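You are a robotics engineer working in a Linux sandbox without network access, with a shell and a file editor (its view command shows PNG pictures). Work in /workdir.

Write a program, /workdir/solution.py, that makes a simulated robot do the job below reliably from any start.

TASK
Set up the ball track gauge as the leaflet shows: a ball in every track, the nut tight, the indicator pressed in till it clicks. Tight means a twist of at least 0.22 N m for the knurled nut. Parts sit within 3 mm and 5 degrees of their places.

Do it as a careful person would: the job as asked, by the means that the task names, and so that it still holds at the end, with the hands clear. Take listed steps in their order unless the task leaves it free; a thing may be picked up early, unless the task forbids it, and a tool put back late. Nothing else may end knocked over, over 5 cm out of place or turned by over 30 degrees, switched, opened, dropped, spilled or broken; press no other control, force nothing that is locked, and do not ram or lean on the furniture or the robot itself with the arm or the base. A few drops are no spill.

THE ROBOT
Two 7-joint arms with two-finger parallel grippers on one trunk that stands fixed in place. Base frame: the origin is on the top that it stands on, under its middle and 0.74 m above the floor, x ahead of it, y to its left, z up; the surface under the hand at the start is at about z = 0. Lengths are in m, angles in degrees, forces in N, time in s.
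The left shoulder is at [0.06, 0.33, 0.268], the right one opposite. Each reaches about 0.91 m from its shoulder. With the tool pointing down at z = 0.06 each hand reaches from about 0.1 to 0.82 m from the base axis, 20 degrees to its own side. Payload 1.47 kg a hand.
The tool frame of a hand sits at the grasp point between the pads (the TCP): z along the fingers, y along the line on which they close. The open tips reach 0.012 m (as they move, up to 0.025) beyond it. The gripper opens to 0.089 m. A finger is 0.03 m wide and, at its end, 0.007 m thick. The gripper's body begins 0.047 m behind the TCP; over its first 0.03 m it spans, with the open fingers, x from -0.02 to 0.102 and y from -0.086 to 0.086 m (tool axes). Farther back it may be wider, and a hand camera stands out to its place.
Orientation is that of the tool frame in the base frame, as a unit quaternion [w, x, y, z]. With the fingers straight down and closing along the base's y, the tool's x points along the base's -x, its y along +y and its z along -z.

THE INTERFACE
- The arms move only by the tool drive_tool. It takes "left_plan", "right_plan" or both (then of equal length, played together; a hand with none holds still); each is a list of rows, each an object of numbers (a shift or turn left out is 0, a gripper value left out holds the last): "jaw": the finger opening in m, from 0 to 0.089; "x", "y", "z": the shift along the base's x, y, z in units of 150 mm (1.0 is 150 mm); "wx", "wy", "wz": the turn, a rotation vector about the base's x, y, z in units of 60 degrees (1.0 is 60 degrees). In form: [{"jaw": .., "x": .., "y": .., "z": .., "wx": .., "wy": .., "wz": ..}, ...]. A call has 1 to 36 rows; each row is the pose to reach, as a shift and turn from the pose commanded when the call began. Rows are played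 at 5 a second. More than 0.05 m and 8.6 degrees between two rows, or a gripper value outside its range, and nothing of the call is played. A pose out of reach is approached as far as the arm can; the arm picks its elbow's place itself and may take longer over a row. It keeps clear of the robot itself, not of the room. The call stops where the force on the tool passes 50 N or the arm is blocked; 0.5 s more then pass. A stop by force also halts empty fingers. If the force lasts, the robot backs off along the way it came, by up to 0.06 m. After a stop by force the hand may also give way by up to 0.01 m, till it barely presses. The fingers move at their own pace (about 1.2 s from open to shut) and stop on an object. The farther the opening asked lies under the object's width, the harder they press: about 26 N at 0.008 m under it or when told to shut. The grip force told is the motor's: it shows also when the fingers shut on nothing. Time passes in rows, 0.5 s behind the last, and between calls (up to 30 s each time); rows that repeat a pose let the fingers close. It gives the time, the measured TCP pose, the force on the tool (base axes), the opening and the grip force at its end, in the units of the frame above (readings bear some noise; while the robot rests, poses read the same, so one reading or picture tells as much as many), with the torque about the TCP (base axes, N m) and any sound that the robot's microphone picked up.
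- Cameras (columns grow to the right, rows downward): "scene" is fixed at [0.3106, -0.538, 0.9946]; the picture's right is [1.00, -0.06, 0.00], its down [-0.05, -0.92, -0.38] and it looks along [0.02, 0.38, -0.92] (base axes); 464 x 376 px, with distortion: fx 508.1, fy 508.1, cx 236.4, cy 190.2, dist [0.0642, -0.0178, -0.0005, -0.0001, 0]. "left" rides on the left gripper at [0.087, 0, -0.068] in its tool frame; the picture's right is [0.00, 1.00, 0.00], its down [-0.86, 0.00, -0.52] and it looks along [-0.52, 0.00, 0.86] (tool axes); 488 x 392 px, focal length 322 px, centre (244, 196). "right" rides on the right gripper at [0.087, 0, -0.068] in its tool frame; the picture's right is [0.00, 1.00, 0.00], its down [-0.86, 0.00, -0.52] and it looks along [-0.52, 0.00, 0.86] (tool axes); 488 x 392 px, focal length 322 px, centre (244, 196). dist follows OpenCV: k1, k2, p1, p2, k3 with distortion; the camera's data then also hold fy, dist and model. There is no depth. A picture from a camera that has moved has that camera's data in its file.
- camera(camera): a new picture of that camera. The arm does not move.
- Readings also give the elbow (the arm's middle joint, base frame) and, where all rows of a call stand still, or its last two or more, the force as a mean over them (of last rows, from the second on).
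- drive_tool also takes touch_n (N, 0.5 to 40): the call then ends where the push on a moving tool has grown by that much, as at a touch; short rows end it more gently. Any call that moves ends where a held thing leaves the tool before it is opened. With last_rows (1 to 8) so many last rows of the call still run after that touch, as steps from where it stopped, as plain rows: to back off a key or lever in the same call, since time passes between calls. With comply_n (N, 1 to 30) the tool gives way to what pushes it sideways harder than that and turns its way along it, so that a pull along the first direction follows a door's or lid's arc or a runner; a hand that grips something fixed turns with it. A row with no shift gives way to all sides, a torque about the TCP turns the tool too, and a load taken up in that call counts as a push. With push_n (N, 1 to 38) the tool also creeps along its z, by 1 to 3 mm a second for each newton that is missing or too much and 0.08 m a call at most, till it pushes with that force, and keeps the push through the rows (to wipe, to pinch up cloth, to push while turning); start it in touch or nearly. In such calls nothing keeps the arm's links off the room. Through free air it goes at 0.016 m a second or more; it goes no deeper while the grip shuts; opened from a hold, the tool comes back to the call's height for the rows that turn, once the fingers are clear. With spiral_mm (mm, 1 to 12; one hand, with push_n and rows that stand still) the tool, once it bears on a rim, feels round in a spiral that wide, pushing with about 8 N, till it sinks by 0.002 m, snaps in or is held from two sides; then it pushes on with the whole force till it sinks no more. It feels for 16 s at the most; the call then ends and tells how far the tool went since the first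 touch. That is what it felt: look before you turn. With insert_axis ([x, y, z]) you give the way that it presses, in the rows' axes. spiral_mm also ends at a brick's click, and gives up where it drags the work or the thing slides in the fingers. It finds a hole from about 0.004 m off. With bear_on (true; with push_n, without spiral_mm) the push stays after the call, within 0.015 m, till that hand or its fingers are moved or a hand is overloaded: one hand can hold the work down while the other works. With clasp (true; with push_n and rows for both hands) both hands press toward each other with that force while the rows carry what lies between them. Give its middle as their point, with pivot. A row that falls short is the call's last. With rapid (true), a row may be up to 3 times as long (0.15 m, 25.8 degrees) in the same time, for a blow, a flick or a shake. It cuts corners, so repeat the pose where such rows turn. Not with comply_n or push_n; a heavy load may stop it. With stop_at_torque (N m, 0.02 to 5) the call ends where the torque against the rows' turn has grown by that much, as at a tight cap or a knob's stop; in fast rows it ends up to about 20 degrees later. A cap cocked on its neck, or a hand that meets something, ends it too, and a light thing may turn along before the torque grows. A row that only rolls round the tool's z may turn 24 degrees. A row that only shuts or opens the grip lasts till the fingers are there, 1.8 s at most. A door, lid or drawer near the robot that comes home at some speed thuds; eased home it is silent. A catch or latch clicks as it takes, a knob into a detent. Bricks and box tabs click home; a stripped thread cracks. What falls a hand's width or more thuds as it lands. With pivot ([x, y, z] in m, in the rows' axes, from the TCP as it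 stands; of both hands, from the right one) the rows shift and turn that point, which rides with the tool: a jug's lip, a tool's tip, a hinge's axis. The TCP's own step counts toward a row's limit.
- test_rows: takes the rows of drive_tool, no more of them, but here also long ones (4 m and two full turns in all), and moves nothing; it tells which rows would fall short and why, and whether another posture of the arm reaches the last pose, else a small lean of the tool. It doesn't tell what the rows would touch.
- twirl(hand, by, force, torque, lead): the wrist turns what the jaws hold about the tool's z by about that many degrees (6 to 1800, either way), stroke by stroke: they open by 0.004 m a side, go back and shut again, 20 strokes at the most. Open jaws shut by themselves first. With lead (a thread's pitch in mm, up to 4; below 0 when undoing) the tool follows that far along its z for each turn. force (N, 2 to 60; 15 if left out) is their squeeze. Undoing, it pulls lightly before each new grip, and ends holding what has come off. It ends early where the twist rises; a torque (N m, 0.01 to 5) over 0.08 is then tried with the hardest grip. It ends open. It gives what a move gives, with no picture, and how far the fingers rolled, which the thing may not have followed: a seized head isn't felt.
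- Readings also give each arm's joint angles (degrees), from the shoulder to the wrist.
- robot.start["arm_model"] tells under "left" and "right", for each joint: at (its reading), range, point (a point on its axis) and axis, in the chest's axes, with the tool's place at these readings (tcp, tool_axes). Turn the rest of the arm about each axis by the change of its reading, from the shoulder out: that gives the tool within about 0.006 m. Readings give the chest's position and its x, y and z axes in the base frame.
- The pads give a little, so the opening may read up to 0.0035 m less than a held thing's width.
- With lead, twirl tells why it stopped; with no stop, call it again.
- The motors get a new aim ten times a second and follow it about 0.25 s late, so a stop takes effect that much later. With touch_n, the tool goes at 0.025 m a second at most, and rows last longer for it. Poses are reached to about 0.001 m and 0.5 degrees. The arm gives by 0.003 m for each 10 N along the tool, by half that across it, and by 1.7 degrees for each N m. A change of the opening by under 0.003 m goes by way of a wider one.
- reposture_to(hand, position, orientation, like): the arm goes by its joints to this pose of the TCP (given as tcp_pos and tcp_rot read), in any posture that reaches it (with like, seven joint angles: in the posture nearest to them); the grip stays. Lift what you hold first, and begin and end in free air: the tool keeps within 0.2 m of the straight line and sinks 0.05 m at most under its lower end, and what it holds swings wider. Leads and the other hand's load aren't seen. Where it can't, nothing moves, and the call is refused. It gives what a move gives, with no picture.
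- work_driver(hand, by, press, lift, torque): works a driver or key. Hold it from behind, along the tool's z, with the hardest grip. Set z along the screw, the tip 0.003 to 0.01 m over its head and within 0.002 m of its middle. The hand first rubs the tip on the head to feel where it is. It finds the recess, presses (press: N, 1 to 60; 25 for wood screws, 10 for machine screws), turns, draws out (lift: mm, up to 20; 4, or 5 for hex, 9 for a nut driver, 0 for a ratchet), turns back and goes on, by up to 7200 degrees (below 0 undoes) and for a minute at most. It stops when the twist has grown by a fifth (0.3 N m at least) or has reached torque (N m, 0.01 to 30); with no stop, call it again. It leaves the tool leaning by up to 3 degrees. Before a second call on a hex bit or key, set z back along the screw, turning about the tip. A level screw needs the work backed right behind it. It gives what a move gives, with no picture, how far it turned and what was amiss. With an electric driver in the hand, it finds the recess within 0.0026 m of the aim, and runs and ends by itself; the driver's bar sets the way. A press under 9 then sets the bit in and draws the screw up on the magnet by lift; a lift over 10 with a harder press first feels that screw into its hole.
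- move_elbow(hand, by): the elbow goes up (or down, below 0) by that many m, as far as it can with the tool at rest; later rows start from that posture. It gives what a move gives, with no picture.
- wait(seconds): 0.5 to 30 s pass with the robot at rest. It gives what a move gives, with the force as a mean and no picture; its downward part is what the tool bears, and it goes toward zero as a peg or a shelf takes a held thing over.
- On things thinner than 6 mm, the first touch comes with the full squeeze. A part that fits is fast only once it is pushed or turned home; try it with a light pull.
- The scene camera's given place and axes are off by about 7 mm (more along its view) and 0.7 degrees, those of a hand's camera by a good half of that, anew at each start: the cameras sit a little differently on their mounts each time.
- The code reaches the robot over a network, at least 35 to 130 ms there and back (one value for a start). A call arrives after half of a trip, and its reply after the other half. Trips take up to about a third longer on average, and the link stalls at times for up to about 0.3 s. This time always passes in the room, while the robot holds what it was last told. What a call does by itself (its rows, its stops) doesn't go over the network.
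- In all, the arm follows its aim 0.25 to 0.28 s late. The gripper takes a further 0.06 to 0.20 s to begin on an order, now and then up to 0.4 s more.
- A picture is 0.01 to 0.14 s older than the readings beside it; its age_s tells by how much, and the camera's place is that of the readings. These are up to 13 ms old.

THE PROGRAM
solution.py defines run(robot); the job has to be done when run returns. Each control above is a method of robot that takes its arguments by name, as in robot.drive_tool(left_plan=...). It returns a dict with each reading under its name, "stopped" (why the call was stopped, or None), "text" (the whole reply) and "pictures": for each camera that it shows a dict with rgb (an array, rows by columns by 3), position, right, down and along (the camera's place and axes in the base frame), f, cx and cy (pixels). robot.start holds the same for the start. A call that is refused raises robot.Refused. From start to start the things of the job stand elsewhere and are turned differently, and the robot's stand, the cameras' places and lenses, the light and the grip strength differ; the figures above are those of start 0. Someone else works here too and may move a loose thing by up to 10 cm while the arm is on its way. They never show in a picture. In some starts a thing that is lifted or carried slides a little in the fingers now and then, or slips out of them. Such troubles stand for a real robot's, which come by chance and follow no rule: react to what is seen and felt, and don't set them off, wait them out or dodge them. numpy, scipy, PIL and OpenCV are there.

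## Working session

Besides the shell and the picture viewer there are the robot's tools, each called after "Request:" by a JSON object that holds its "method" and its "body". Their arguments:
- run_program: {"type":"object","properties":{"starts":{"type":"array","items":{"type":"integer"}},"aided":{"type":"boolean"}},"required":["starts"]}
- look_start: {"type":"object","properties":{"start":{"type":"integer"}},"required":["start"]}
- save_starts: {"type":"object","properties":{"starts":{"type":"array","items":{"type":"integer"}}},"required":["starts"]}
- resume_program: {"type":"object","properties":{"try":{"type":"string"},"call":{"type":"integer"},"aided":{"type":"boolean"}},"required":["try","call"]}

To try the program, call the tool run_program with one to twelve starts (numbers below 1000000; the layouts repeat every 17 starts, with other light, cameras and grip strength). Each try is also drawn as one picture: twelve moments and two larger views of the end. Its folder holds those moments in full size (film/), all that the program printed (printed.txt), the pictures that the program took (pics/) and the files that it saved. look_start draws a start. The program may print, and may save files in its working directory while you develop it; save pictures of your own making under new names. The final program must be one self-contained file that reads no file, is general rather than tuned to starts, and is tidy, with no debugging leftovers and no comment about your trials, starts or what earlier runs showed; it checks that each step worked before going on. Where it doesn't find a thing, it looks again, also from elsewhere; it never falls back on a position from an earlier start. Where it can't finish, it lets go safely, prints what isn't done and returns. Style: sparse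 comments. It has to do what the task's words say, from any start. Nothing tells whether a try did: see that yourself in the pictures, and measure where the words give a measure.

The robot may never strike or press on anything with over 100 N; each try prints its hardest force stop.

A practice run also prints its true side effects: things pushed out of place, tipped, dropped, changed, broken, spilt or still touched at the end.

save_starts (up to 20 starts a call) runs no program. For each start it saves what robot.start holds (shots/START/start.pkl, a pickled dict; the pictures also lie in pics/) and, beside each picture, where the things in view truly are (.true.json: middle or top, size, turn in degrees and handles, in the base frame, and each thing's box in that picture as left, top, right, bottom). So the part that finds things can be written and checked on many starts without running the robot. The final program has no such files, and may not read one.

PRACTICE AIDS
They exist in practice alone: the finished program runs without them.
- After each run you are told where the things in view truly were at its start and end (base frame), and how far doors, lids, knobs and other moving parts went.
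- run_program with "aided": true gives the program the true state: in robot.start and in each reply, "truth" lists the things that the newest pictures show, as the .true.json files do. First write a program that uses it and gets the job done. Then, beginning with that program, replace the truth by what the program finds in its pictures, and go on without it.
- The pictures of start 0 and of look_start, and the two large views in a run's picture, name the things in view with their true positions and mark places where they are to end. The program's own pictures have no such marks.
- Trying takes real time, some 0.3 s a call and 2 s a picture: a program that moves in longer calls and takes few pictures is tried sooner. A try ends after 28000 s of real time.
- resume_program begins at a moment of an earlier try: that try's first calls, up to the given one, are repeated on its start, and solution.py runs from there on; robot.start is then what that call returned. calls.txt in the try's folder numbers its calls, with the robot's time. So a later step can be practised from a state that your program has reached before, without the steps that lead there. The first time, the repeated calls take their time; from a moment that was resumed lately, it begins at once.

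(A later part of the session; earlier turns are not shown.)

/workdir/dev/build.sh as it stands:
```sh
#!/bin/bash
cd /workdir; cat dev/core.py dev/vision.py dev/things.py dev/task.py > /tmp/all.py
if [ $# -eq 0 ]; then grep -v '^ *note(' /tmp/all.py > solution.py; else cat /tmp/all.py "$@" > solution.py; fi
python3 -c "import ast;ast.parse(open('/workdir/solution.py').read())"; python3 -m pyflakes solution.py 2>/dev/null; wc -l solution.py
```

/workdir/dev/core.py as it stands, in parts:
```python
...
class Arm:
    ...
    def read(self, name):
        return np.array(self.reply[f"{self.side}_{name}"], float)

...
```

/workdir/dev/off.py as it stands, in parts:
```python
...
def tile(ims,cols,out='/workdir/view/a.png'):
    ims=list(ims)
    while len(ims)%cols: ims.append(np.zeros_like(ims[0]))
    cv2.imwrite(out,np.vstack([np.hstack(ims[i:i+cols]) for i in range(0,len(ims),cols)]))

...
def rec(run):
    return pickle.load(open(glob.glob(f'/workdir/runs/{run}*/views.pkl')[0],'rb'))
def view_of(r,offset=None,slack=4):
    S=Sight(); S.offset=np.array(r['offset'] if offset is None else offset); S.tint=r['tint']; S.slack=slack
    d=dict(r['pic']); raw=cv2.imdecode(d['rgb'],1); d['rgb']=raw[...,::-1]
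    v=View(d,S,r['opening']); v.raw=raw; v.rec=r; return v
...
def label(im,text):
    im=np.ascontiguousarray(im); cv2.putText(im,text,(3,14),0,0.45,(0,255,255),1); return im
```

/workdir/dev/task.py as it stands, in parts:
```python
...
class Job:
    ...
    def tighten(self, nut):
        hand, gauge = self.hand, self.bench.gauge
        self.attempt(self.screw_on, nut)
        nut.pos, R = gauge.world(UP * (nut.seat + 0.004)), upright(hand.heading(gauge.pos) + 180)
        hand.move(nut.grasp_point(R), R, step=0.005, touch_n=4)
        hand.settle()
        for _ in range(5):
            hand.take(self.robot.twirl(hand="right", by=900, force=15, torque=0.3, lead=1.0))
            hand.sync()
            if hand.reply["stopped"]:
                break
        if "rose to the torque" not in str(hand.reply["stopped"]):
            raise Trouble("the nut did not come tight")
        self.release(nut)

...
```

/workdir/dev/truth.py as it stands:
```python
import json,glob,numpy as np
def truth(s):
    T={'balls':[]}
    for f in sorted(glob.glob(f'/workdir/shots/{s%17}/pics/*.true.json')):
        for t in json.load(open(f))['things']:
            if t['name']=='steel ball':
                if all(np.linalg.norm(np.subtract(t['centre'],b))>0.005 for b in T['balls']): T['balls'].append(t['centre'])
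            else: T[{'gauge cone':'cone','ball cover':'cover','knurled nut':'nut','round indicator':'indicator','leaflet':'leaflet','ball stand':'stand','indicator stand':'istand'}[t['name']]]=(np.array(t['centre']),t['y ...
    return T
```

```bash
cd /workdir; cat runs/015_start1/log.txt | cut -c1-190 | grep -v "confirm ball stand\| miss "
```

```text
  15.3 c8 v2 spot leaflet [545.6   7.1 132.5] err[-5.4 -7.9 -0.5] 0.75
  15.3 c8 v2 confirm leaflet [549.4  10.5 132.5] err[-1.6 -4.5 -0.5] 0.60 0.86 0.70
  15.3 c8 v2 spot gauge [ 329.2 -151.1    0. ] 0.70
  15.3 c8 v2 confirm gauge [ 326.7 -151.5    0. ] 0.58 0.75 0.69
  15.3 c8 v2 spot ball stand [ 355.1 -369.1    0. ] 0.81
  15.3 c8 v2 spot cone [120.7 -73.3   0. ] err[ 4.7  5.7 -1.3] 0.77
  15.3 c8 v2 confirm cone [118.9 -75.4   0. ] err[ 2.9  3.6 -1.3] 0.61 0.89 0.77
  15.3 c8 v2 spot cover [127.9  88.9   0. ] err[ 1.9  2.9 -0.7] 0.85
  15.3 c8 v2 confirm cover [128.8  88.6   0. ] err[ 2.8  2.6 -0.7] 0.60 0.70 0.86
  15.3 c8 v2 spot indicator [ 489.  -277.3   14. ] err[ 2.   0.7 -0.5] 0.87
  15.3 c8 v2 confirm indicator [ 491.4 -277.4   14. ] err[ 4.4  0.6 -0.5] 0.73 0.53 0.87
  15.3 c8 v2 spot nut [  79.1 -164.7    0. ] err[ 7.1  4.3 -0.2] 0.81
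  15.3 c8 v2 confirm nut [  75.7 -164.9    0. ] err[ 3.7  4.1 -0.2] 0.69 0.80 0.80
  56.9 c14 v5 gauge gauge [ 322.8 -152.6    0. ] 0.90 [-3.69  2.36 -1.31 -0.25  0.28  0.15]
  61.2 c17 v6 confirm cone [116.  -79.1   0. ] err[-0.  -0.1 -1.3] 0.68 0.81 0.76
  64.1 c19 v7 confirm cone [116.1 -79.2   0. ] err[ 0.1 -0.2 -1.3] 0.62 0.71 0.65
  66.8 c22 v8 hold cone [115.8 -78.9   0.3] err[-0.2  0.1 -1. ] 0.74 [-0.7   0.3  -0.61] [-0.   -0.05 -0.  ]
  72.2 c25 v9 hold cone [ 322.2 -152.2  102.6] err[-1.5  0.3 -1.7] 0.75 [0.02 0.29 0.21] [0.   2.36 0.  ]
  72.2 c25 v9 slide [ 0.72 -0.01  0.82] [0.   2.42 0.  ]
  84.5 c27 v9    drive_tool push_n=10,spiral_mm=3 went: [0.0001, -0.0008, -0.0004] | stopped in row 2 (): it sank and bears again, or is held from two sides;  [ 323.4 -153.9   74.9] F [-0.4,
  84.5 c27 v9 inserted cone [ 322.7 -154.    17.8] err[ -0.1  -1.  -86.5] [-0.09 -1.38 -0.2 ] 
  87.4 c30 v10 on post cone [ 322.4 -153.5   18.4] err[-0.6  0.5 -0.9] 0.75 [-0.34 -0.94  0.35]
  99.6 c40 v14 hold ball [ 393.1 -395.4   18.2] err[0.1 0.6 0.2] 0.00 [-0. -0. -0.] [-0.  0. -0.]
 105.5 c43 v15 hold ball [ 348.4 -140.9   73.2] err[-0.7  1.2  0.2] 0.00 [-0.  0. -0.] [-0.  0. -0.]
 105.5 c43 v15 slide [ 0.  0. -0.] [-0.  0. -0.]
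 111.7 c48 v16 tracks [0.99 0.07 0.05 0.08 0.08 0.08]
 122.4 c56 v19 hold ball [ 353.2 -414.6   13.4] err[-3.8  1.4 -4.6] 0.40 [-3.03 -0.02  5.01] [-0. -0. -0.]
 129.8 c59 v20 hold ball [ 333.9 -127.5   70.4] err[-1.1 -0.6 -2.6] 0.73 [-1.97  0.1   2.96] [ 0. -0. -0.]
 129.8 c59 v20 slide [ 1.06  0.12 -2.05] [-0. -0. -0.]
 135.8 c64 v21 tracks [1.   1.   0.05 0.08 0.06 0.06]
 146.1 c72 v24 hold ball [ 372.  -358.    16.7] err[-1.   1.  -1.3] 0.89 [-1.05  0.    1.82] [ 0. -0.  0.]
 152.0 c75 v25 hold ball [ 299.5 -135.1   71.7] err[-1.5  1.9 -1.3] 0.92 [-0.9   0.13  1.31] [-0. -0.  0.]
 152.0 c75 v25 slide [ 0.15  0.13 -0.51] [-0. -0.  0.]
 159.8 c80 v26 tracks [1.   1.03 1.95 0.07 0.08 0.06]
 170.2 c88 v29 hold ball [ 336.1 -378.3   18.4] err[0.1 0.7 0.4] 0.00 [-0.  0. -0.] [0. 0. 0.]
 175.9 c91 v30 hold ball [ 295.5 -155.    73. ] err[-0.5  1.1  0. ] 0.00 [-0. -0. -0.] [ 0.  0. -0.]
 175.9 c91 v30 slide [ 0. -0.  0.] [-0.  0. -0.]
 182.4 c96 v31 tracks [0.99 0.98 2.11 1.95 0.07 0.07]
 192.8 c105 v34 hold ball [ 353.  -321.8   18.5] err[0.  1.2 0.5] 0.00 [ 0. -0. -0.] [-0.  0.  0.]
 199.5 c108 v35 hold ball [ 319.5 -180.7   73.7] err[-0.5  0.3  0.7] 0.00 [ 0. -0. -0.] [0. 0. 0.]
 199.5 c108 v35 slide [ 0. -0. -0.] [-0.  0.  0.]
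 206.3 c113 v36 tracks [0.95 1.04 1.98 1.9  1.74 0.09]
 216.3 c121 v39 hold ball [ 316.1 -341.9   18.2] err[0.1 1.1 0.2] 0.00 [ 0.  0. -0.] [-0.  0.  0.]
 222.4 c124 v40 hold ball [ 338.7 -175.6   74.3] err[-0.3  1.5  0.3] 0.00 [ 0.  0. -0.] [-0. -0.  0.]
 222.4 c124 v40 slide [0. 0. 0.] [-0.  0.  0.]
 230.6 c129 v41 tracks [0.94 1.01 1.98 1.92 1.65 2.02]
 234.2 c132 v42 confirm cover [125.3  87.2   0. ] err[-0.7  1.2 -0.7] 0.64 0.73 0.77
 238.9 c135 v43 confirm cover [125.6  87.1   0. ] err[-0.4  1.1 -0.7] 0.69 0.79 0.62
 241.5 c138 v44 hold cover [125.2  87.2   0.5] err[ 0.2  1.3 -0.2] 0.79 [-0.68  0.21 -0.35] [ 0.   -0.59  0.  ]
 247.2 c141 v45 hold cover [ 321.4 -152.6  104.5] err[-0.4  0.5 -0.2] 0.75 [-0.79  0.16 -0.17] [-0.   -0.67  0.  ]
 247.2 c141 v45 slide [-0.11 -0.04  0.17] [-0.   -0.08  0.  ]
 258.1 c143 v45    drive_tool push_n=10,spiral_mm=3 went: [0.0013, -0.001, -0.0008] | stopped in row 2 (): it sank and bears again, or is held from two sides;  [ 325.1 -153.2   78.4] F [-1.2
 258.1 c143 v45 inserted cover [ 324.8 -153.3   46.9] err[  2.8  -0.3 -57.8] [ 1.99 -0.72 -0.6 ] 
 261.0 c146 v46 on post cover [ 324.  -153.3   47.4] err[-0.   0.7 -0.3] 0.75 [ 1.22 -0.66 -0.14]
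 266.4 c149 v47 confirm nut [  71.4 -168.     0. ] err[-0.6  1.  -0.2] 0.75 0.84 0.77
 270.8 c151 v48 confirm nut [  71.4 -168.1    0. ] err[-0.6  0.9 -0.2] 0.65 0.69 0.75
 273.4 c154 v49 hold nut [  71.6 -165.7    1.6] err[-0.4  3.1  1.3] 0.80 [ 1.3   0.19 -1.9 ] [-0.    1.01 -0.  ]
 278.9 c157 v50 hold nut [ 322.2 -153.   103.3] err[-0.8  0.  -0.9] 0.83 [-1.36  0.16  0.51] [-0.   -0.01 -0.  ]
 278.9 c157 v50 slide [-2.66 -0.03  2.41] [ 0.   -1.02 -0.  ]
 287.8 c159 v50    drive_tool push_n=8,spiral_mm=3 went: [0.0, -0.0002, -0.0007] | stopped in row 2 (): it sank and bears again, or is held from two sides;  [ 326.5 -151.4  103. ] F [0.2, 0.
 287.8 c159 v50 inserted nut [ 323.5 -153.1   72.4] err[  0.5  -0.2 -31.8] [ 0.7  -0.54 -0.61] 
 345.5 c162 v50    twirl by=900,force=15,torque=0.3,lead=1.0 fingers rolled: 900.0 | strokes: 6 [ 323.1 -153.6   97.9] F [-0.3, 0.7, -0.1] w 0.05
 426.2 c163 v50    twirl by=900,force=15,torque=0.3,lead=1.0 fingers rolled: 824.0 | strokes: 8 | stopped: the twist at the wrist rose to the torque asked for [ 323.3 -153.4   95. ] F [0.5, 
 429.3 c166 v51 on post nut [ 323.  -152.7   68.8] err[-0.   0.3 -0.4] 0.69 [ 0.21 -0.14 -0.23]
 432.1 c169 v52 confirm indicator [ 486.5 -276.8   14. ] err[-0.5  1.2 -0.5] 0.79 0.88 0.63
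 435.0 c171 v53 confirm indicator [ 486.8 -276.9   14. ] err[-0.2  1.1 -0.5] 0.85 0.94 0.57
 438.2 c174 v54 hold indicator [ 486.6 -275.6   14.3] err[-0.3  1.4 -0.2] 0.96 [-0.35  0.11 -0.24] [-0.   -0.22 -0.  ]
 442.9 c177 v55 hold indicator [ 323.  -151.7  104.1] err[-0.   1.3  0.6] 0.93 [-0.04 -0.03 -0.65] [ 0.  -0.2 -0. ]
 442.9 c177 v55 slide [ 0.31 -0.14 -0.41] [-0.    0.02 -0.  ]
 447.2 c179 v55    drive_tool push_n=6,spiral_mm=3 went: [0.0002, -0.0007, -0.0008] | heard: snap | stopped in row 2 (): it sank and bears again, or is held from two sides;  [ 323.1 -153.3  
 447.2 c179 v55 inserted indicator [ 323.  -153.    75.9] err[  0.1  -0.1 -27.6] [ 0.29 -0.43 -0.6 ] heard: snap
 450.1 c182 v56 on post indicator [ 323.2 -152.7   76.2] err[ 0.2  0.3 -0.3] 0.90 [ 0.48 -0.13 -0.3 ]
 450.1 c182 v56 PRINT The gauge is set up.
```

```bash
cd /workdir; sed -i 's/hand.move(nut.grasp_point(R), R, step=0.005, touch_n=4)/hand.move(nut.grasp_point(R) + UP * 0.002, R, step=0.005, touch_n=4)/' dev/task.py; dev/build.sh dev/debug.py
```

```text
992 solution.py
```

Request:
{"method": "run_program", "body": {"starts": [0,2,3,5,6,7,8,9], "aided": true}}

```text
start 0: the program ran to its end; ended at 365 s after 195 calls; force stops 0; side effects: none; picture: runs/016_start0/film.png
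truly, at the start (base frame, m): gauge cone middle [0.213, -0.023, 0.023], turned -111.0 degrees; steel ball middle [0.373, -0.365, 0.025], turned -115.0 degrees; steel ball middle [0.411, -0.383, 0.025], turned -115.0 degrees; steel ball middle [0.449, -0.401, 0.025], turned -115.0 degrees; steel ball middle [0.39, -0.327, 0.025], turned -115.0 degrees; steel ball middle [0.428, -0.345, 0.025], turned -115.0 degrees; steel ball middle [0.466, -0.362, 0.025], turned -115.0 degrees; ball cover middle [0.221, 0.121, 0.011], turned -133.0 degrees; knurled nut middle [0.077, -0.04, 0.008], turned -146.0 degrees; round indicator middle [0.452, -0.18, 0.031], turned -50.0 degrees; leaflet middle [0.534, 0.002, 0.133], turned -50.0 degrees; indicator stand middle [0.452, -0.18, 0.013], turned -50.0 degrees; ball stand middle [0.419, -0.364, 0.01], turned -25.0 degrees
truly, at the end (base frame, m): gauge cone middle [0.323, -0.154, 0.041], turned -144.0 degrees; steel ball middle [0.34, -0.175, 0.04], turned -155.0 degrees; steel ball middle [0.295, -0.157, 0.04], turned -102.0 degrees; steel ball middle [0.334, -0.127, 0.04], turned -16.0 degrees; steel ball middle [0.319, -0.181, 0.04], turned -31.0 degrees; steel ball middle [0.301, -0.136, 0.04], turned -142.0 degrees; steel ball middle [0.349, -0.143, 0.04], turned -77.0 degrees; ball cover middle [0.323, -0.154, 0.058], turned -170.0 degrees; knurled nut middle [0.077, -0.04, 0.008], turned -146.0 degrees; round indicator middle [0.452, -0.18, 0.031], turned -50.0 degrees
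the nut is not where it was; trying again
the nut is not where it was; trying again
the nut is not where it was; trying again
the nut is not where it was; trying again
the nut is not where it was; trying again
the nut is not where it was; trying again
Stopped because it kept going wrong. Not done: the nut, the indicator.
cpu 57 clock 365.4 calls 195 views 65

start 2: the program ran to its end; ended at 365 s after 201 calls; force stops 0; side effects: none; picture: runs/016_start2/film.png
truly, at the start (base frame, m): gauge cone middle [0.162, -0.099, 0.023], turned 163.0 degrees; steel ball middle [0.19, -0.361, 0.025], turned -151.0 degrees; steel ball middle [0.21, -0.397, 0.025], turned -151.0 degrees; steel ball middle [0.231, -0.434, 0.025], turned -151.0 degrees; steel ball middle [0.226, -0.34, 0.025], turned -151.0 degrees; steel ball middle [0.247, -0.377, 0.025], turned -151.0 degrees; steel ball middle [0.268, -0.413, 0.025], turned -151.0 degrees; ball cover middle [0.261, 0.023, 0.011], turned 170.0 degrees; knurled nut middle [0.09, -0.04, 0.008], turned 153.0 degrees; round indicator middle [0.356, -0.386, 0.031], turned -69.0 degrees; leaflet middle [0.542, -0.097, 0.133], turned -96.0 degrees
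truly, at the end (base frame, m): gauge cone middle [0.27, -0.187, 0.041], turned 142.0 degrees; steel ball middle [0.296, -0.176, 0.04], turned -66.0 degrees; steel ball middle [0.267, -0.159, 0.04], turned -14.0 degrees; steel ball middle [0.296, -0.198, 0.04], turned -141.0 degrees; ball cover middle [0.269, -0.186, 0.058], turned 143.0 degrees; knurled nut middle [0.09, -0.04, 0.008], turned 153.0 degrees; round indicator middle [0.356, -0.386, 0.031], turned -69.0 degrees
the nut is not where it was; trying again
the nut is not where it was; trying again
the nut is not where it was; trying again
the nut is not where it was; trying again
the nut is not where it was; trying again
the nut is not where it was; trying again
Stopped because it kept going wrong. Not done: the nut, the indicator.
cpu 57 clock 364.8 calls 201 views 65

start 3: the program ran to its end; ended at 278 s after 148 calls; force stops 0; side effects: none; picture: runs/016_start3/film.png
truly, at the start (base frame, m): gauge cone middle [0.174, -0.175, 0.023], turned -151.0 degrees; steel ball middle [0.294, -0.396, 0.025], turned -96.0 degrees; steel ball middle [0.336, -0.4, 0.025], turned -96.0 degrees; steel ball middle [0.378, -0.404, 0.025], turned -96.0 degrees; steel ball middle [0.299, -0.354, 0.025], turned -96.0 degrees; steel ball middle [0.34, -0.358, 0.025], turned -96.0 degrees; steel ball middle [0.382, -0.362, 0.025], turned -96.0 degrees; ball cover middle [0.173, 0.087, 0.011], turned -137.0 degrees; knurled nut middle [0.01, -0.112, 0.008], turned -102.0 degrees; round indicator middle [0.423, -0.249, 0.031], turned -57.0 degrees; ball stand middle [0.338, -0.379, 0.01], turned -6.0 degrees; leaflet middle [0.55, 0.023, 0.133], turned -49.0 degrees; indicator stand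 middle [0.423, -0.249, 0.013], turned -57.0 degrees
truly, at the end (base frame, m): gauge cone middle [0.323, -0.154, 0.041], turned -172.0 degrees; steel ball middle [0.349, -0.143, 0.04], turned -21.0 degrees; steel ball middle [0.301, -0.136, 0.04], turned -131.0 degrees; steel ball middle [0.319, -0.181, 0.04], turned -34.0 degrees; steel ball middle [0.334, -0.127, 0.04], turned -2.0 degrees; steel ball middle [0.295, -0.157, 0.04], turned -90.0 degrees; steel ball middle [0.34, -0.176, 0.04], turned -122.0 degrees; ball cover middle [0.324, -0.154, 0.058], turned -179.0 degrees; knurled nut middle [0.01, -0.112, 0.008], turned -102.0 degrees; round indicator middle [0.423, -0.249, 0.031], turned -57.0 degrees; indicator stand middle [0.423, -0.249, 0.013], turned -57.0 degrees; leaflet middle [0.55, 0.023, 0.133], turned -49.0 degrees; ball stand middle [0.338, -0.379, 0.01], turned -6.0 degrees
Stopped because the nut lies where the hand can't get at it. Not done: the nut, the indicator.
cpu 54 clock 278.1 calls 148 views 47

start 5: the program ran to its end; ended at 175 s after 101 calls; force stops 0; side effects: none; picture: runs/016_start5/film.png
truly, at the start (base frame, m): steel ball middle [0.165, -0.407, 0.025], turned -147.0 degrees; steel ball middle [0.188, -0.442, 0.025], turned -147.0 degrees; steel ball middle [0.211, -0.477, 0.025], turned -147.0 degrees; steel ball middle [0.2, -0.384, 0.025], turned -147.0 degrees; steel ball middle [0.224, -0.419, 0.025], turned -147.0 degrees; steel ball middle [0.247, -0.454, 0.025], turned -147.0 degrees; ball cover middle [0.361, 0.095, 0.011], turned -167.0 degrees; round indicator middle [0.315, -0.291, 0.031], turned -100.0 degrees; leaflet middle [0.544, -0.08, 0.133], turned -86.0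 degrees; indicator stand middle [0.315, -0.291, 0.013], turned -100.0 degrees; ball stand middle [0.206, -0.43, 0.01], turned -57.0 degrees
truly, at the end (base frame, m): gauge cone middle [0.27, -0.187, 0.041], turned 178.0 degrees; steel ball middle [0.165, -0.407, 0.025], turned -147.0 degrees; steel ball middle [0.188, -0.442, 0.025], turned -147.0 degrees; steel ball middle [0.201, -0.383, 0.025], turned -147.0 degrees; steel ball middle [0.224, -0.419, 0.025], turned -147.0 degrees; ball cover middle [0.361, 0.095, 0.011], turned -167.0 degrees; knurled nut middle [0.123, 0.091, 0.008], turned -149.0 degrees; round indicator middle [0.315, -0.291, 0.031], turned -100.0 degrees; ball stand middle [0.206, -0.43, 0.01], turned -57.0 degrees; indicator stand middle [0.315, -0.291, 0.013], turned -100.0 degrees
the hand did not get down to the ball; trying again
the hand did not get down to the ball; trying again
the hand did not get down to the ball; trying again
the hand did not get down to the ball; trying again
the hand did not get down to the ball; trying again
the hand did not get down to the ball; trying again
Stopped because it kept going wrong. Not done: the balls, the cover, the nut, the indicator.
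cpu 52 clock 174.8 calls 101 views 34

start 6: the program ran to its end; ended at 473 s after 191 calls; force stops 0; side effects: none; picture: runs/016_start6/film.png
truly, at the start (base frame, m): steel ball middle [0.218, -0.4, 0.025], turned -167.0 degrees; steel ball middle [0.227, -0.441, 0.025], turned -167.0 degrees; steel ball middle [0.236, -0.482, 0.025], turned -167.0 degrees; steel ball middle [0.259, -0.391, 0.025], turned -167.0 degrees; steel ball middle [0.268, -0.432, 0.025], turned -167.0 degrees; steel ball middle [0.277, -0.473, 0.025], turned -167.0 degrees; ball cover middle [0.383, 0.098, 0.011], turned 147.0 degrees; knurled nut middle [0.221, 0.113, 0.008], turned 180.0 degrees; round indicator middle [0.367, -0.317, 0.031], turned -89.0 degrees; leaflet middle [0.529, -0.18, 0.133], turned -86.0 degrees; ball stand middle [0.247, -0.437, 0.01], turned -77.0 degrees; indicator stand middle [0.367, -0.317, 0.013], turned -89.0 degrees
truly, at the end (base frame, m): gauge cone middle [0.27, -0.187, 0.041], turned 126.0 degrees; steel ball middle [0.267, -0.215, 0.04], turned -99.0 degrees; steel ball middle [0.248, -0.17, 0.04], turned -166.0 degrees; steel ball middle [0.296, -0.176, 0.04], turned -94.0 degrees; steel ball middle [0.267, -0.159, 0.04], turned -29.0 degrees; steel ball middle [0.296, -0.198, 0.04], turned 178.0 degrees; ball cover middle [0.27, -0.188, 0.058], turned 129.0 degrees; knurled nut middle [0.27, -0.187, 0.077], turned -130.0 degrees; round indicator middle [0.27, -0.187, 0.093], turned -58.0 degrees; indicator stand middle [0.367, -0.316, 0.013], turned -89.0 degrees; leaflet middle [0.529, -0.18, 0.133], turned -86.0 degrees; ball stand middle [0.247, -0.436, 0.01], turned -77.0 degrees
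The gauge is set up.
cpu 54 clock 472.8 calls 191 views 57

start 7: the program ran to its end; ended at 536 s after 182 calls; force stops 0; side effects: none; picture: runs/016_start7/film.png
truly, at the start (base frame, m): gauge cone middle [0.148, -0.192, 0.023], turned -135.0 degrees; steel ball middle [0.268, -0.291, 0.025], turned -110.0 degrees; steel ball middle [0.307, -0.305, 0.025], turned -110.0 degrees; steel ball middle [0.347, -0.319, 0.025], turned -110.0 degrees; steel ball middle [0.282, -0.252, 0.025], turned -110.0 degrees; steel ball middle [0.322, -0.266, 0.025], turned -110.0 degrees; steel ball middle [0.361, -0.28, 0.025], turned -110.0 degrees; ball cover middle [0.159, 0.075, 0.011], turned -172.0 degrees; knurled nut middle [0.195, -0.082, 0.008], turned -154.0 degrees; round indicator middle [0.493, -0.152, 0.031], turned -65.0 degrees; leaflet middle [0.579, 0.009, 0.133], turned -47.0 degrees; indicator stand middle [0.493, -0.152, 0.013], turned -65.0 degrees; ball stand middle [0.314, -0.285, 0.01], turned -20.0 degrees
truly, at the end (base frame, m): gauge cone middle [0.323, -0.153, 0.041], turned -159.0 degrees; steel ball middle [0.34, -0.176, 0.04], turned -160.0 degrees; steel ball middle [0.295, -0.157, 0.04], turned -85.0 degrees; steel ball middle [0.334, -0.127, 0.04], turned -61.0 degrees; steel ball middle [0.319, -0.181, 0.04], turned -44.0 degrees; steel ball middle [0.301, -0.136, 0.04], turned 170.0 degrees; steel ball middle [0.349, -0.143, 0.04], turned -101.0 degrees; ball cover middle [0.323, -0.153, 0.058], turned 135.0 degrees; knurled nut middle [0.323, -0.154, 0.077], turned -96.0 degrees; round indicator middle [0.493, -0.152, 0.031], turned -65.0 degrees; ball stand middle [0.315, -0.286, 0.01], turned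 -20.0 degrees; indicator stand middle [0.493, -0.152, 0.013], turned -65.0 degrees; leaflet middle [0.579, 0.009, 0.133], turned -47.0 degrees
the nut slipped out of the fingers; trying again
Stopped because the nut did not come tight. Not done: the nut, the indicator.
cpu 55 clock 536.0 calls 182 views 55

start 8: the program ran to its end; ended at 495 s after 224 calls; force stops 0; side effects: none; picture: runs/016_start8/film.png
truly, at the start (base frame, m): gauge cone middle [0.222, -0.049, 0.023], turned -164.0 degrees; steel ball middle [0.226, -0.34, 0.025], turned 146.0 degrees; steel ball middle [0.203, -0.374, 0.025], turned 146.0 degrees; steel ball middle [0.179, -0.409, 0.025], turned 146.0 degrees; steel ball middle [0.261, -0.363, 0.025], turned 146.0 degrees; steel ball middle [0.237, -0.398, 0.025], turned 146.0 degrees; steel ball middle [0.213, -0.433, 0.025], turned 146.0 degrees; ball cover middle [0.416, 0.076, 0.011], turned 170.0 degrees; knurled nut middle [0.157, 0.067, 0.008], turned -151.0 degrees; round indicator middle [0.355, -0.36, 0.031], turned -97.0 degrees; leaflet middle [0.539, -0.223, 0.133], turned -95.0 degrees
truly, at the end (base frame, m): gauge cone middle [0.27, -0.187, 0.041], turned 178.0 degrees; steel ball middle [0.266, -0.215, 0.04], turned -97.0 degrees; steel ball middle [0.296, -0.176, 0.04], turned -164.0 degrees; steel ball middle [0.247, -0.204, 0.04], turned -151.0 degrees; steel ball middle [0.296, -0.198, 0.04], turned 143.0 degrees; ball cover middle [0.271, -0.188, 0.058], turned 154.0 degrees; knurled nut middle [0.27, -0.187, 0.077], turned -103.0 degrees; round indicator middle [0.342, -0.301, 0.017], turned 95.0 degrees; leaflet middle [0.539, -0.223, 0.133], turned -95.0 degrees; indicator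 stand middle [0.355, -0.361, 0.013], turned -96.0 degrees; ball stand middle [0.22, -0.386, 0.01], turned -124.0 degrees
the nut slipped out of the fingers; trying again
the indicator slipped out of the fingers; trying again
the indicator is not where it was; trying again
the indicator is not where it was; trying again
the indicator is not where it was; trying again
the indicator is not where it was; trying again
the indicator is not where it was; trying again
Stopped because it kept going wrong. Not done: the indicator.
cpu 61 clock 495.0 calls 224 views 70

start 9: the program ran to its end; ended at 311 s after 186 calls; force stops 0; side effects: none; picture: runs/016_start9/film.png
truly, at the start (base frame, m): gauge cone middle [0.17, -0.141, 0.023], turned 145.0 degrees; steel ball middle [0.245, -0.313, 0.025], turned 153.0 degrees; steel ball middle [0.226, -0.35, 0.025], turned 153.0 degrees; steel ball middle [0.207, -0.387, 0.025], turned 153.0 degrees; steel ball middle [0.282, -0.332, 0.025], turned 153.0 degrees; steel ball middle [0.263, -0.369, 0.025], turned 153.0 degrees; steel ball middle [0.244, -0.406, 0.025], turned 153.0 degrees; ball cover middle [0.251, 0.012, 0.011], turned -146.0 degrees; knurled nut middle [0.149, 0.074, 0.008], turned -164.0 degrees; round indicator middle [0.364, -0.313, 0.031], turned -90.0 degrees; leaflet middle [0.535, -0.132, 0.133], turned -88.0 degrees
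truly, at the end (base frame, m): gauge cone middle [0.27, -0.187, 0.041], turned 118.0 degrees; steel ball middle [0.266, -0.215, 0.04], turned -114.0 degrees; steel ball middle [0.248, -0.17, 0.04], turned 107.0 degrees; steel ball middle [0.296, -0.176, 0.04], turned 167.0 degrees; steel ball middle [0.247, -0.204, 0.04], turned -148.0 degrees; steel ball middle [0.267, -0.16, 0.04], turned -99.0 degrees; steel ball middle [0.296, -0.198, 0.04], turned 175.0 degrees; ball cover middle [0.271, -0.186, 0.058], turned -173.0 degrees; knurled nut middle [0.149, 0.074, 0.008], turned -164.0 degrees; round indicator middle [0.364, -0.313, 0.031], turned -90.0 degrees
the hand did not get down to the nut; trying again
the hand did not get down to the nut; trying again
the hand did not get down to the nut; trying again
the hand did not get down to the nut; trying again
the hand did not get down to the nut; trying again
the hand did not get down to the nut; trying again
Stopped because it kept going wrong. Not done: the nut, the indicator.
cpu 56 clock 310.9 calls 186 views 59
```

```bash
cd /workdir; f(){ echo "== $1"; grep -n "" runs/016_start$1/log.txt | sed -n "$2" | cut -d: -f2- | cut -c1-$3; }; for s in 0 2; do echo == $s; grep -A9 "on post cover" runs/016_start$s/log.txt | cut -c1-170; done; echo == 3;  grep -A8 "on post cover" runs/016_start3/log.txt | cut -c1-200; grep "nut \|leaflet" runs/016_start3/log.txt | head -4; echo == 5; grep -A9 "on post cone" runs/016_start5/log.txt | cut -c1-300;  echo == 9; grep -A9 "on post cover" runs/016_start9/log.txt | cut -c1-300; echo == 7; grep -A30 "on post cover" runs/016_start7/log.txt | cut -c1-300
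```

```text
== 0
 275.9 c150 v46 on post cover [ 323.9 -155.2   48. ] err[ 0.9 -1.2  0.3] 0.73 [ 0.75 -0.89  0.47]
 280.8 c153 v47 confirm nut [ 77.7 -40.9   0. ] err[ 0.7 -0.9 -0.2] 0.66 0.82 0.50
 284.9 c155 v48 confirm nut [ 77.7 -41.    0. ] err[ 0.7 -1.  -0.2] 0.62 0.79 0.07
 290.0 c157 v49 spot nut [ 86.2 -36.    0. ] err[ 9.2  4.  -0.2] 0.72
 290.0 c157 v49 confirm nut [ 77.9 -40.9   0. ] err[ 0.9 -0.9 -0.2] 0.50 0.61 0.41
 290.0 c157 v49 PRINT the nut is not where it was; trying again
 295.4 c160 v50 confirm nut [ 77.5 -41.4   0. ] err[ 0.5 -1.4 -0.2] 0.68 0.83 0.54
 299.4 c162 v51 confirm nut [ 77.4 -40.8   0. ] err[ 0.4 -0.8 -0.2] 0.59 0.81 0.11
 304.6 c164 v52 spot nut [ 86.6 -36.8   0. ] err[ 9.6  3.2 -0.2] 0.70
 304.6 c164 v52 confirm nut [ 77.7 -40.6   0. ] err[ 0.7 -0.6 -0.2] 0.47 0.60 0.40
== 2
 284.7 c157 v46 on post cover [ 269.4 -186.8   47.3] err[ 0.4 -0.8 -0.4] 0.76 [-0.67  0.9  -0.18]
 289.1 c160 v47 confirm nut [ 89.9 -40.9   0. ] err[-0.1 -0.9 -0.2] 0.74 0.85 0.66
 293.2 c162 v48 confirm nut [ 89.8 -41.1   0. ] err[-0.2 -1.1 -0.2] 0.69 0.84 0.22
 297.9 c164 v49 spot nut [ 92.8 -39.6   0. ] err[ 2.8  0.4 -0.2] 0.77
 297.9 c164 v49 confirm nut [ 89.8 -40.9   0. ] err[-0.2 -0.9 -0.2] 0.75 0.79 0.77
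 297.9 c164 v49 PRINT the nut is not where it was; trying again
 302.3 c167 v50 confirm nut [ 89.8 -41.    0. ] err[-0.2 -1.  -0.2] 0.74 0.82 0.67
 306.3 c169 v51 confirm nut [ 89.8 -40.9   0. ] err[-0.2 -0.9 -0.2] 0.64 0.79 0.09
 310.9 c171 v52 spot nut [ 93.1 -38.9   0. ] err[ 3.1  1.1 -0.2] 0.77
 310.9 c171 v52 confirm nut [ 90.1 -40.9   0. ] err[ 0.1 -0.9 -0.2] 0.79 0.83 0.77
== 3
 275.4 c147 v46 on post cover [ 324.  -153.1   47.5] err[-0.   0.9 -0.2] 0.72 [ 0.88 -0.78  0.  ]
 275.4 c147 v46 PRINT Stopped because the nut lies where the hand can't get at it. Not done: the nut, the indicator.
  15.3 c8 v2 spot leaflet [545.6  22.  132.5] err[-4.4 -1.  -0.5] 0.72
  15.3 c8 v2 confirm leaflet [547.8  22.4 132.5] err[-2.2 -0.6 -0.5] 0.63 0.82 0.69
  15.3 c8 v2 spot nut [  23.9 -106.     0. ] err[13.9  6.  -0.2] 0.62
  15.3 c8 v2 confirm nut [  20.7 -105.2    0. ] err[10.7  6.8 -0.2] 0.51 0.62 0.56
== 5
  90.7 c30 v10 on post cone [ 270.  -187.6   18.2] err[ 0.  -0.6 -1.1] 0.68 [-0.85 -0.53  0.15]
  97.2 c35 v12 confirm ball stand [ 207.1 -430.5    0. ] err[ 1.1 -0.5 -0.8] 0.50 0.75 0.60
 100.8 c37 v13 confirm ball stand [ 207.3 -430.7    0. ] err[ 1.3 -0.7 -0.8] 0.49 0.65 0.53
 100.8 c37 v13 miss [ 1.03 -0.12 -0.08]
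 103.5 c40 v14 hold ball [ 249.  -454.6   18.2] err[ 2.  -1.6  0.2] 0.00 [-0.  0. -0.] [ 0. -0. -0.]
 109.7 c43 v15 hold ball [ 297.7 -197.    73.9] err[ 2.7 -0.9 -0.1] 0.00 [-0.  0. -0.] [-0.  0. -0.]
 109.7 c43 v15 slide [-0. -0. -0.] [-0.  0. -0.]
 115.9 c48 v16 tracks [0.69 0.03 0.06 0.03 0.04 0.09]
 120.2 c51 v17 confirm ball stand [ 206.7 -430.3    0. ] err[ 0.7 -0.3 -0.8] 0.63 0.80 0.67
 123.7 c53 v18 confirm ball stand [ 206.8 -430.6    0. ] err[ 0.8 -0.6 -0.8] 0.59 0.77 0.61
== 9
 265.8 c149 v46 on post cover [ 269.8 -187.    46.8] err[-1.2 -1.  -0.9] 0.75 [ 0.71  0.72 -0.73]
 270.5 c152 v47 confirm nut [148.5  73.9   0. ] err[-0.5 -0.1 -0.2] 0.66 0.73 0.77
 273.6 c153 v47    drive_tool touch_n=4  out of reach, approached as far as the arm can: row 11 (row 11: joint 1 at its end; short by 0.005 m and 0.0 degrees) [151.2  73.8  48.7] F [-0.2, 0.5, -0.3] w 0.06
 274.8 c155 v48 confirm nut [148.5  74.1   0. ] err[-0.5  0.1 -0.2] 0.68 0.75 0.77
 274.8 c155 v48 PRINT the hand did not get down to the nut; trying again
 277.1 c158 v49 confirm nut [148.4  73.8   0. ] err[-0.6 -0.2 -0.2] 0.69 0.77 0.77
 280.0 c159 v49    drive_tool touch_n=4  out of reach, approached as far as the arm can: row 10 (row 10: joint 1 at its end; short by 0.006 m and 1.0 degrees) [149.4  74.3  53.1] F [0.4, -0.2, -0.5] w 0.06
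 281.2 c161 v50 confirm nut [148.6  74.    0. ] err[-0.4 -0.  -0.2] 0.67 0.75 0.77
 281.2 c161 v50 PRINT the hand did not get down to the nut; trying again
 283.5 c164 v51 confirm nut [148.3  73.5   0. ] err[-0.7 -0.5 -0.2] 0.65 0.73 0.77
== 7
 263.4 c149 v46 on post cover [ 322.4 -153.2   48.1] err[-0.6 -0.2  0.4] 0.74 [-0.26  0.92  0.65]
 267.6 c152 v47 confirm nut [194.2 -82.9   0. ] err[-0.8 -0.9 -0.2] 0.73 0.86 0.77
 272.4 c155 v48 confirm nut [194.3 -83.    0. ] err[-0.7 -1.  -0.2] 0.72 0.79 0.66
 272.4 c155 v48 miss [-0.46  0.48 -0.78]
 275.3 c158 v49 hold nut [194.1 -81.9   0.7] err[0.1 0.1 0.5] 0.79 [ 1.45 -0.27 -0.42] [0.   0.22 0.  ]
 280.0 c160 v49    drive_tool  stopped in row 11 (): the held thing left the tool;  [ 322.9 -153.1  130.5] F [0.4, 0.5, -0.6] w 0.00
 280.0 c160 v49 PRINT the nut slipped out of the fingers; trying again
 281.9 c162 v50 spot nut [230.5 -76.2   0. ] err[ 3.5 -1.2 -0.2] 0.77
 281.9 c162 v50 confirm nut [228.  -75.9   0. ] err[ 1.  -0.9 -0.2] 0.78 0.77 0.77
 285.5 c165 v51 confirm nut [228.3 -76.    0. ] err[ 1.3 -1.  -0.2] 0.70 0.73 0.77
 289.4 c167 v52 confirm nut [229.  -75.8   0. ] err[ 2.  -0.8 -0.2] 0.55 0.56 0.74
 289.4 c167 v52 miss [ 1.38 -0.43 -0.68]
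 292.4 c170 v53 hold nut [225.5 -76.7  -2.5] err[ 0.1 -0.7 -2.7] 0.60 [-2.99 -0.    2.37] [-0.   -4.48  0.  ]
 297.6 c173 v54 hold nut [ 320.1 -156.6  101. ] err[ 0.6 -0.3 -2.2] 0.69 [-2.09 -0.19  1.75] [ 0.   -3.78  0.  ]
 297.6 c173 v54 slide [ 0.9  -0.19 -0.62] [-0.    0.69  0.  ]
 304.3 c175 v54    drive_tool push_n=8,spiral_mm=3 went: [0.0016, 0.0021, -0.0195] | stopped in row 2 (): it sank and bears again, or is held from two sides;  [ 324.  -152.4   96.1] F [-0.6, 0.6, -0.5] w 0.03
 304.3 c175 v54 inserted nut [ 325.2 -151.6   68.3] err[  5.1   4.4 -34.9] [ 2.54  2.5  -4.69] 
 359.7 c178 v54    twirl by=900,force=15,torque=0.3,lead=1.0 fingers rolled: 900.0 | strokes: 6 [ 323.5 -152.6  104.6] F [-0.3, 0.6, 0.2] w 0.04
 421.4 c179 v54    twirl by=900,force=15,torque=0.3,lead=1.0 fingers rolled: 900.0 | strokes: 6 [ 323.3 -152.8  105. ] F [-0.1, -0.1, 0.3] w 0.04
 483.2 c180 v54    twirl by=900,force=15,torque=0.3,lead=1.0 fingers rolled: 900.0 | strokes: 6 [ 322.6 -153.5  105.3] F [0.1, -0.6, -0.5] w 0.04
 534.7 c181 v54    twirl by=900,force=15,torque=0.3,lead=1.0 fingers rolled: 560.0 | strokes: 4 | stopped: the grip shut on nothing [ 322.7 -153.1  109.9] F [-0.3, -0.2, 1.3] w 0.01
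 534.7 c181 v54 PRINT Stopped because the nut did not come tight. Not done: the nut, the indicator.
 536.0 c182 v54    drive_tool  stopped in row 3 (): the held thing left the tool;  [ 324.5 -152.3  139.2] F [-0.2, 0.0, -0.8] w 0.00
```

```bash
cd /workdir; grep -A45 "on post cover" runs/016_start8/log.txt | cut -c1-260
```

```text
 269.4 c152 v46 on post cover [ 270.5 -186.5   47.5] err[-0.5  1.5 -0.2] 0.81 [ 0.98 -0.33 -0.04]
 274.1 c155 v47 confirm nut [156.8  67.7   0. ] err[-0.2  0.7 -0.2] 0.68 0.76 0.77
 277.9 c157 v48 confirm nut [156.9  68.    0. ] err[-0.1  1.  -0.2] 0.61 0.77 0.74
 277.9 c157 v48 miss [-0.19 -0.4   0.02]
 280.6 c160 v49 hold nut [157.3  68.5   0.4] err[0.3 1.4 0.2] 0.89 [-0.48  0.06 -0.49] [ 0.    0.67 -0.  ]
 283.4 c162 v49    drive_tool  stopped in row 3 (): the held thing left the tool;  [156.5  69.1  64.8] F [0.3, -0.1, -0.1] w 0.00
 283.4 c162 v49 PRINT the nut slipped out of the fingers; trying again
 285.8 c164 v50 spot nut [156.7  68.4   0. ] err[-0.3  1.4 -0.2] 0.77
 285.8 c164 v50 confirm nut [156.8  67.8   0. ] err[-0.2  0.8 -0.2] 0.75 0.79 0.77
 288.6 c167 v51 confirm nut [157.2  67.6   0. ] err[ 0.2  0.6 -0.2] 0.66 0.78 0.77
 294.0 c171 v52 confirm nut [157.  68.   0.] err[ 0.   1.  -0.2] 0.59 0.72 0.74
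 294.0 c171 v52 miss [ 0.53 -0.63  0.22]
 296.7 c174 v53 hold nut [156.8  68.3   0.4] err[-0.2  1.2  0.2] 0.83 [-0.89  0.03 -0.3 ] [ 0.   0.6 -0. ]
 302.5 c177 v54 hold nut [ 267.4 -186.1  103.6] err[-0.7  0.8 -0.6] 0.89 [-1.32  0.08  0.05] [-0.    0.45 -0.  ]
 302.5 c177 v54 slide [-0.43  0.06  0.35] [ 0.   -0.16 -0.  ]
 311.4 c179 v54    drive_tool push_n=8,spiral_mm=3 went: [0.0001, 0.0002, -0.0003] | stopped in row 2 (): it sank and bears again, or is held from two sides;  [ 270.  -187.   101.6] F [0.7, -0.2, 1.2] w 0.03
 311.4 c179 v54 inserted nut [ 270.7 -186.8   73.1] err[  2.7   0.2 -31.1] [ 1.17 -0.65  0.1 ] 
 367.8 c182 v54    twirl by=900,force=15,torque=0.3,lead=1.0 fingers rolled: 900.0 | strokes: 6 [ 270.3 -186.8  100.2] F [-0.1, 0.7, 0.1] w 0.05
 447.2 c183 v54    twirl by=900,force=15,torque=0.3,lead=1.0 fingers rolled: 825.0 | strokes: 8 | stopped: the twist at the wrist rose to the torque asked for [ 269.6 -187.4   97.1] F [-0.1, -1.0, -0.4] w 0.05
 450.2 c186 v55 on post nut [ 269.4 -186.3   68.5] err[-0.6  0.7 -0.7] 0.67 [-0.1  -0.08 -0.46]
 453.8 c189 v56 confirm indicator [ 354.6 -359.    14. ] err[-0.4  1.  -0.5] 0.81 0.95 0.51
 456.8 c191 v57 confirm indicator [ 355.  -359.1   14. ] err[-0.   0.9 -0.5] 0.83 0.94 0.31
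 456.8 c191 v57 miss [0.69 0.06 0.48]
 460.0 c194 v58 hold indicator [ 355.2 -358.1   14.4] err[ 0.3  0.9 -0.1] 0.98 [ 0.18 -0.08 -0.64] [-0.   -0.42 -0.  ]
 464.5 c196 v58    drive_tool  stopped in row 11 (): the held thing left the tool;  [ 288.4 -205.8  137.1] F [0.0, -0.6, 0.8] w 0.00
 464.5 c196 v58 PRINT the indicator slipped out of the fingers; trying again
 466.3 c198 v59 spot indicator [ 346.7 -285.9   14. ] err[ 4.7 15.1 13.5] 0.53
 466.3 c198 v59 confirm indicator [ 348.9 -283.    14. ] err[ 6.9 18.  13.5] 0.67 0.68 0.44
 469.7 c201 v60 confirm indicator [ 358.9 -288.7   14. ] err[16.9 12.3 13.5] 0.33 0.23 0.24
 472.1 c203 v61 spot indicator [ 355.4 -296.7   14. ] err[13.4  4.3 13.5] 0.55
 472.1 c203 v61 confirm indicator [ 356.4 -296.6   14. ] err[14.4  4.4 13.5] 0.68 0.64 0.56
 472.1 c203 v61 PRINT the indicator is not where it was; trying again
 475.2 c206 v62 confirm indicator [ 365.3 -300.6   14. ] err[23.3  0.4 13.5] 0.33 0.34 0.07
 477.5 c208 v63 spot indicator [ 355.8 -297.9   14. ] err[13.8  3.1 13.5] 0.58
 477.5 c208 v63 confirm indicator [ 357.1 -298.3   14. ] err[15.1  2.7 13.5] 0.69 0.60 0.57
 477.5 c208 v63 PRINT the indicator is not where it was; trying again
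 480.4 c211 v64 confirm indicator [ 364.3 -300.4   14. ] err[22.3  0.6 13.5] 0.32 0.28 0.20
 482.8 c213 v65 spot indicator [ 356.8 -298.6   14. ] err[14.8  2.4 13.5] 0.57
 482.8 c213 v65 confirm indicator [ 357.8 -299.    14. ] err[15.8  2.  13.5] 0.67 0.60 0.57
 482.8 c213 v65 PRINT the indicator is not where it was; trying again
 485.9 c216 v66 confirm indicator [ 364.8 -301.2   14. ] err[22.8 -0.2 13.5] 0.35 0.37 0.15
 488.2 c218 v67 spot indicator [ 355.8 -301.    14. ] err[13.8  0.  13.5] 0.59
 488.2 c218 v67 confirm indicator [ 357.1 -298.5   14. ] err[15.1  2.5 13.5] 0.69 0.62 0.56
 488.2 c218 v67 PRINT the indicator is not where it was; trying again
 491.2 c221 v68 confirm indicator [ 364.3 -301.2   14. ] err[22.3 -0.2 13.5] 0.33 0.35 0.19
 493.6 c223 v69 spot indicator [ 356.2 -298.2   14. ] err[14.2  2.8 13.5] 0.58
```

```bash
cd /workdir; cat > dev/show.py <<'E'
exec(open('/workdir/dev/off.py').read())
ims=[]
for a in sys.argv[2:]:
    run,idx=a.split(':'); R=rec(run+'/' if False else run)
    for i in map(int,idx.split(',')):
        im=(255*(view_of(R[i]).raw/255.)**.8).astype(np.uint8)
        ims.append(label(im,f"{run} {i} {'/'.join(R[i]['tag'].split('/')[-4:-1])}"))
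tile(ims,int(sys.argv[1]))
E
sed -i "s#glob.glob(f'/workdir/runs/{run}\*/views.pkl')\[0\]#f'/workdir/runs/{run}/views.pkl'#" dev/off.py; python3 dev/show.py 3 016_start8:59,60,61 016_start0:48,49 016_start7:54 016_start3:0,1,2; grep "did not get down" -B3 runs/016_start5/log.txt | head -5 | cut -c1-250
```

```text
 143.3 c67 v22 confirm ball stand [ 206.9 -430.6    0. ] err[ 0.9 -0.6 -0.8] 0.63 0.73 0.63
 145.0 c68 v22    drive_tool touch_n=4  out of reach, approached as far as the arm can: row 3 (row 3: the arm would meet the robot's body; short by 0.005 m and 0.0 degrees) [ 224.  -419.    87.8] F [0.6, -0.8, 0.5] w 0.03
 146.3 c70 v23 confirm ball stand [ 207. -430.    0.] err[ 1.  -0.  -0.8] 0.62 0.76 0.66
 146.3 c70 v23 PRINT the hand did not get down to the ball; trying again
 148.5 c73 v24 confirm ball stand [ 207.3 -430.3    0. ] err[ 1.3 -0.3 -0.8] 0.63 0.73 0.63
```

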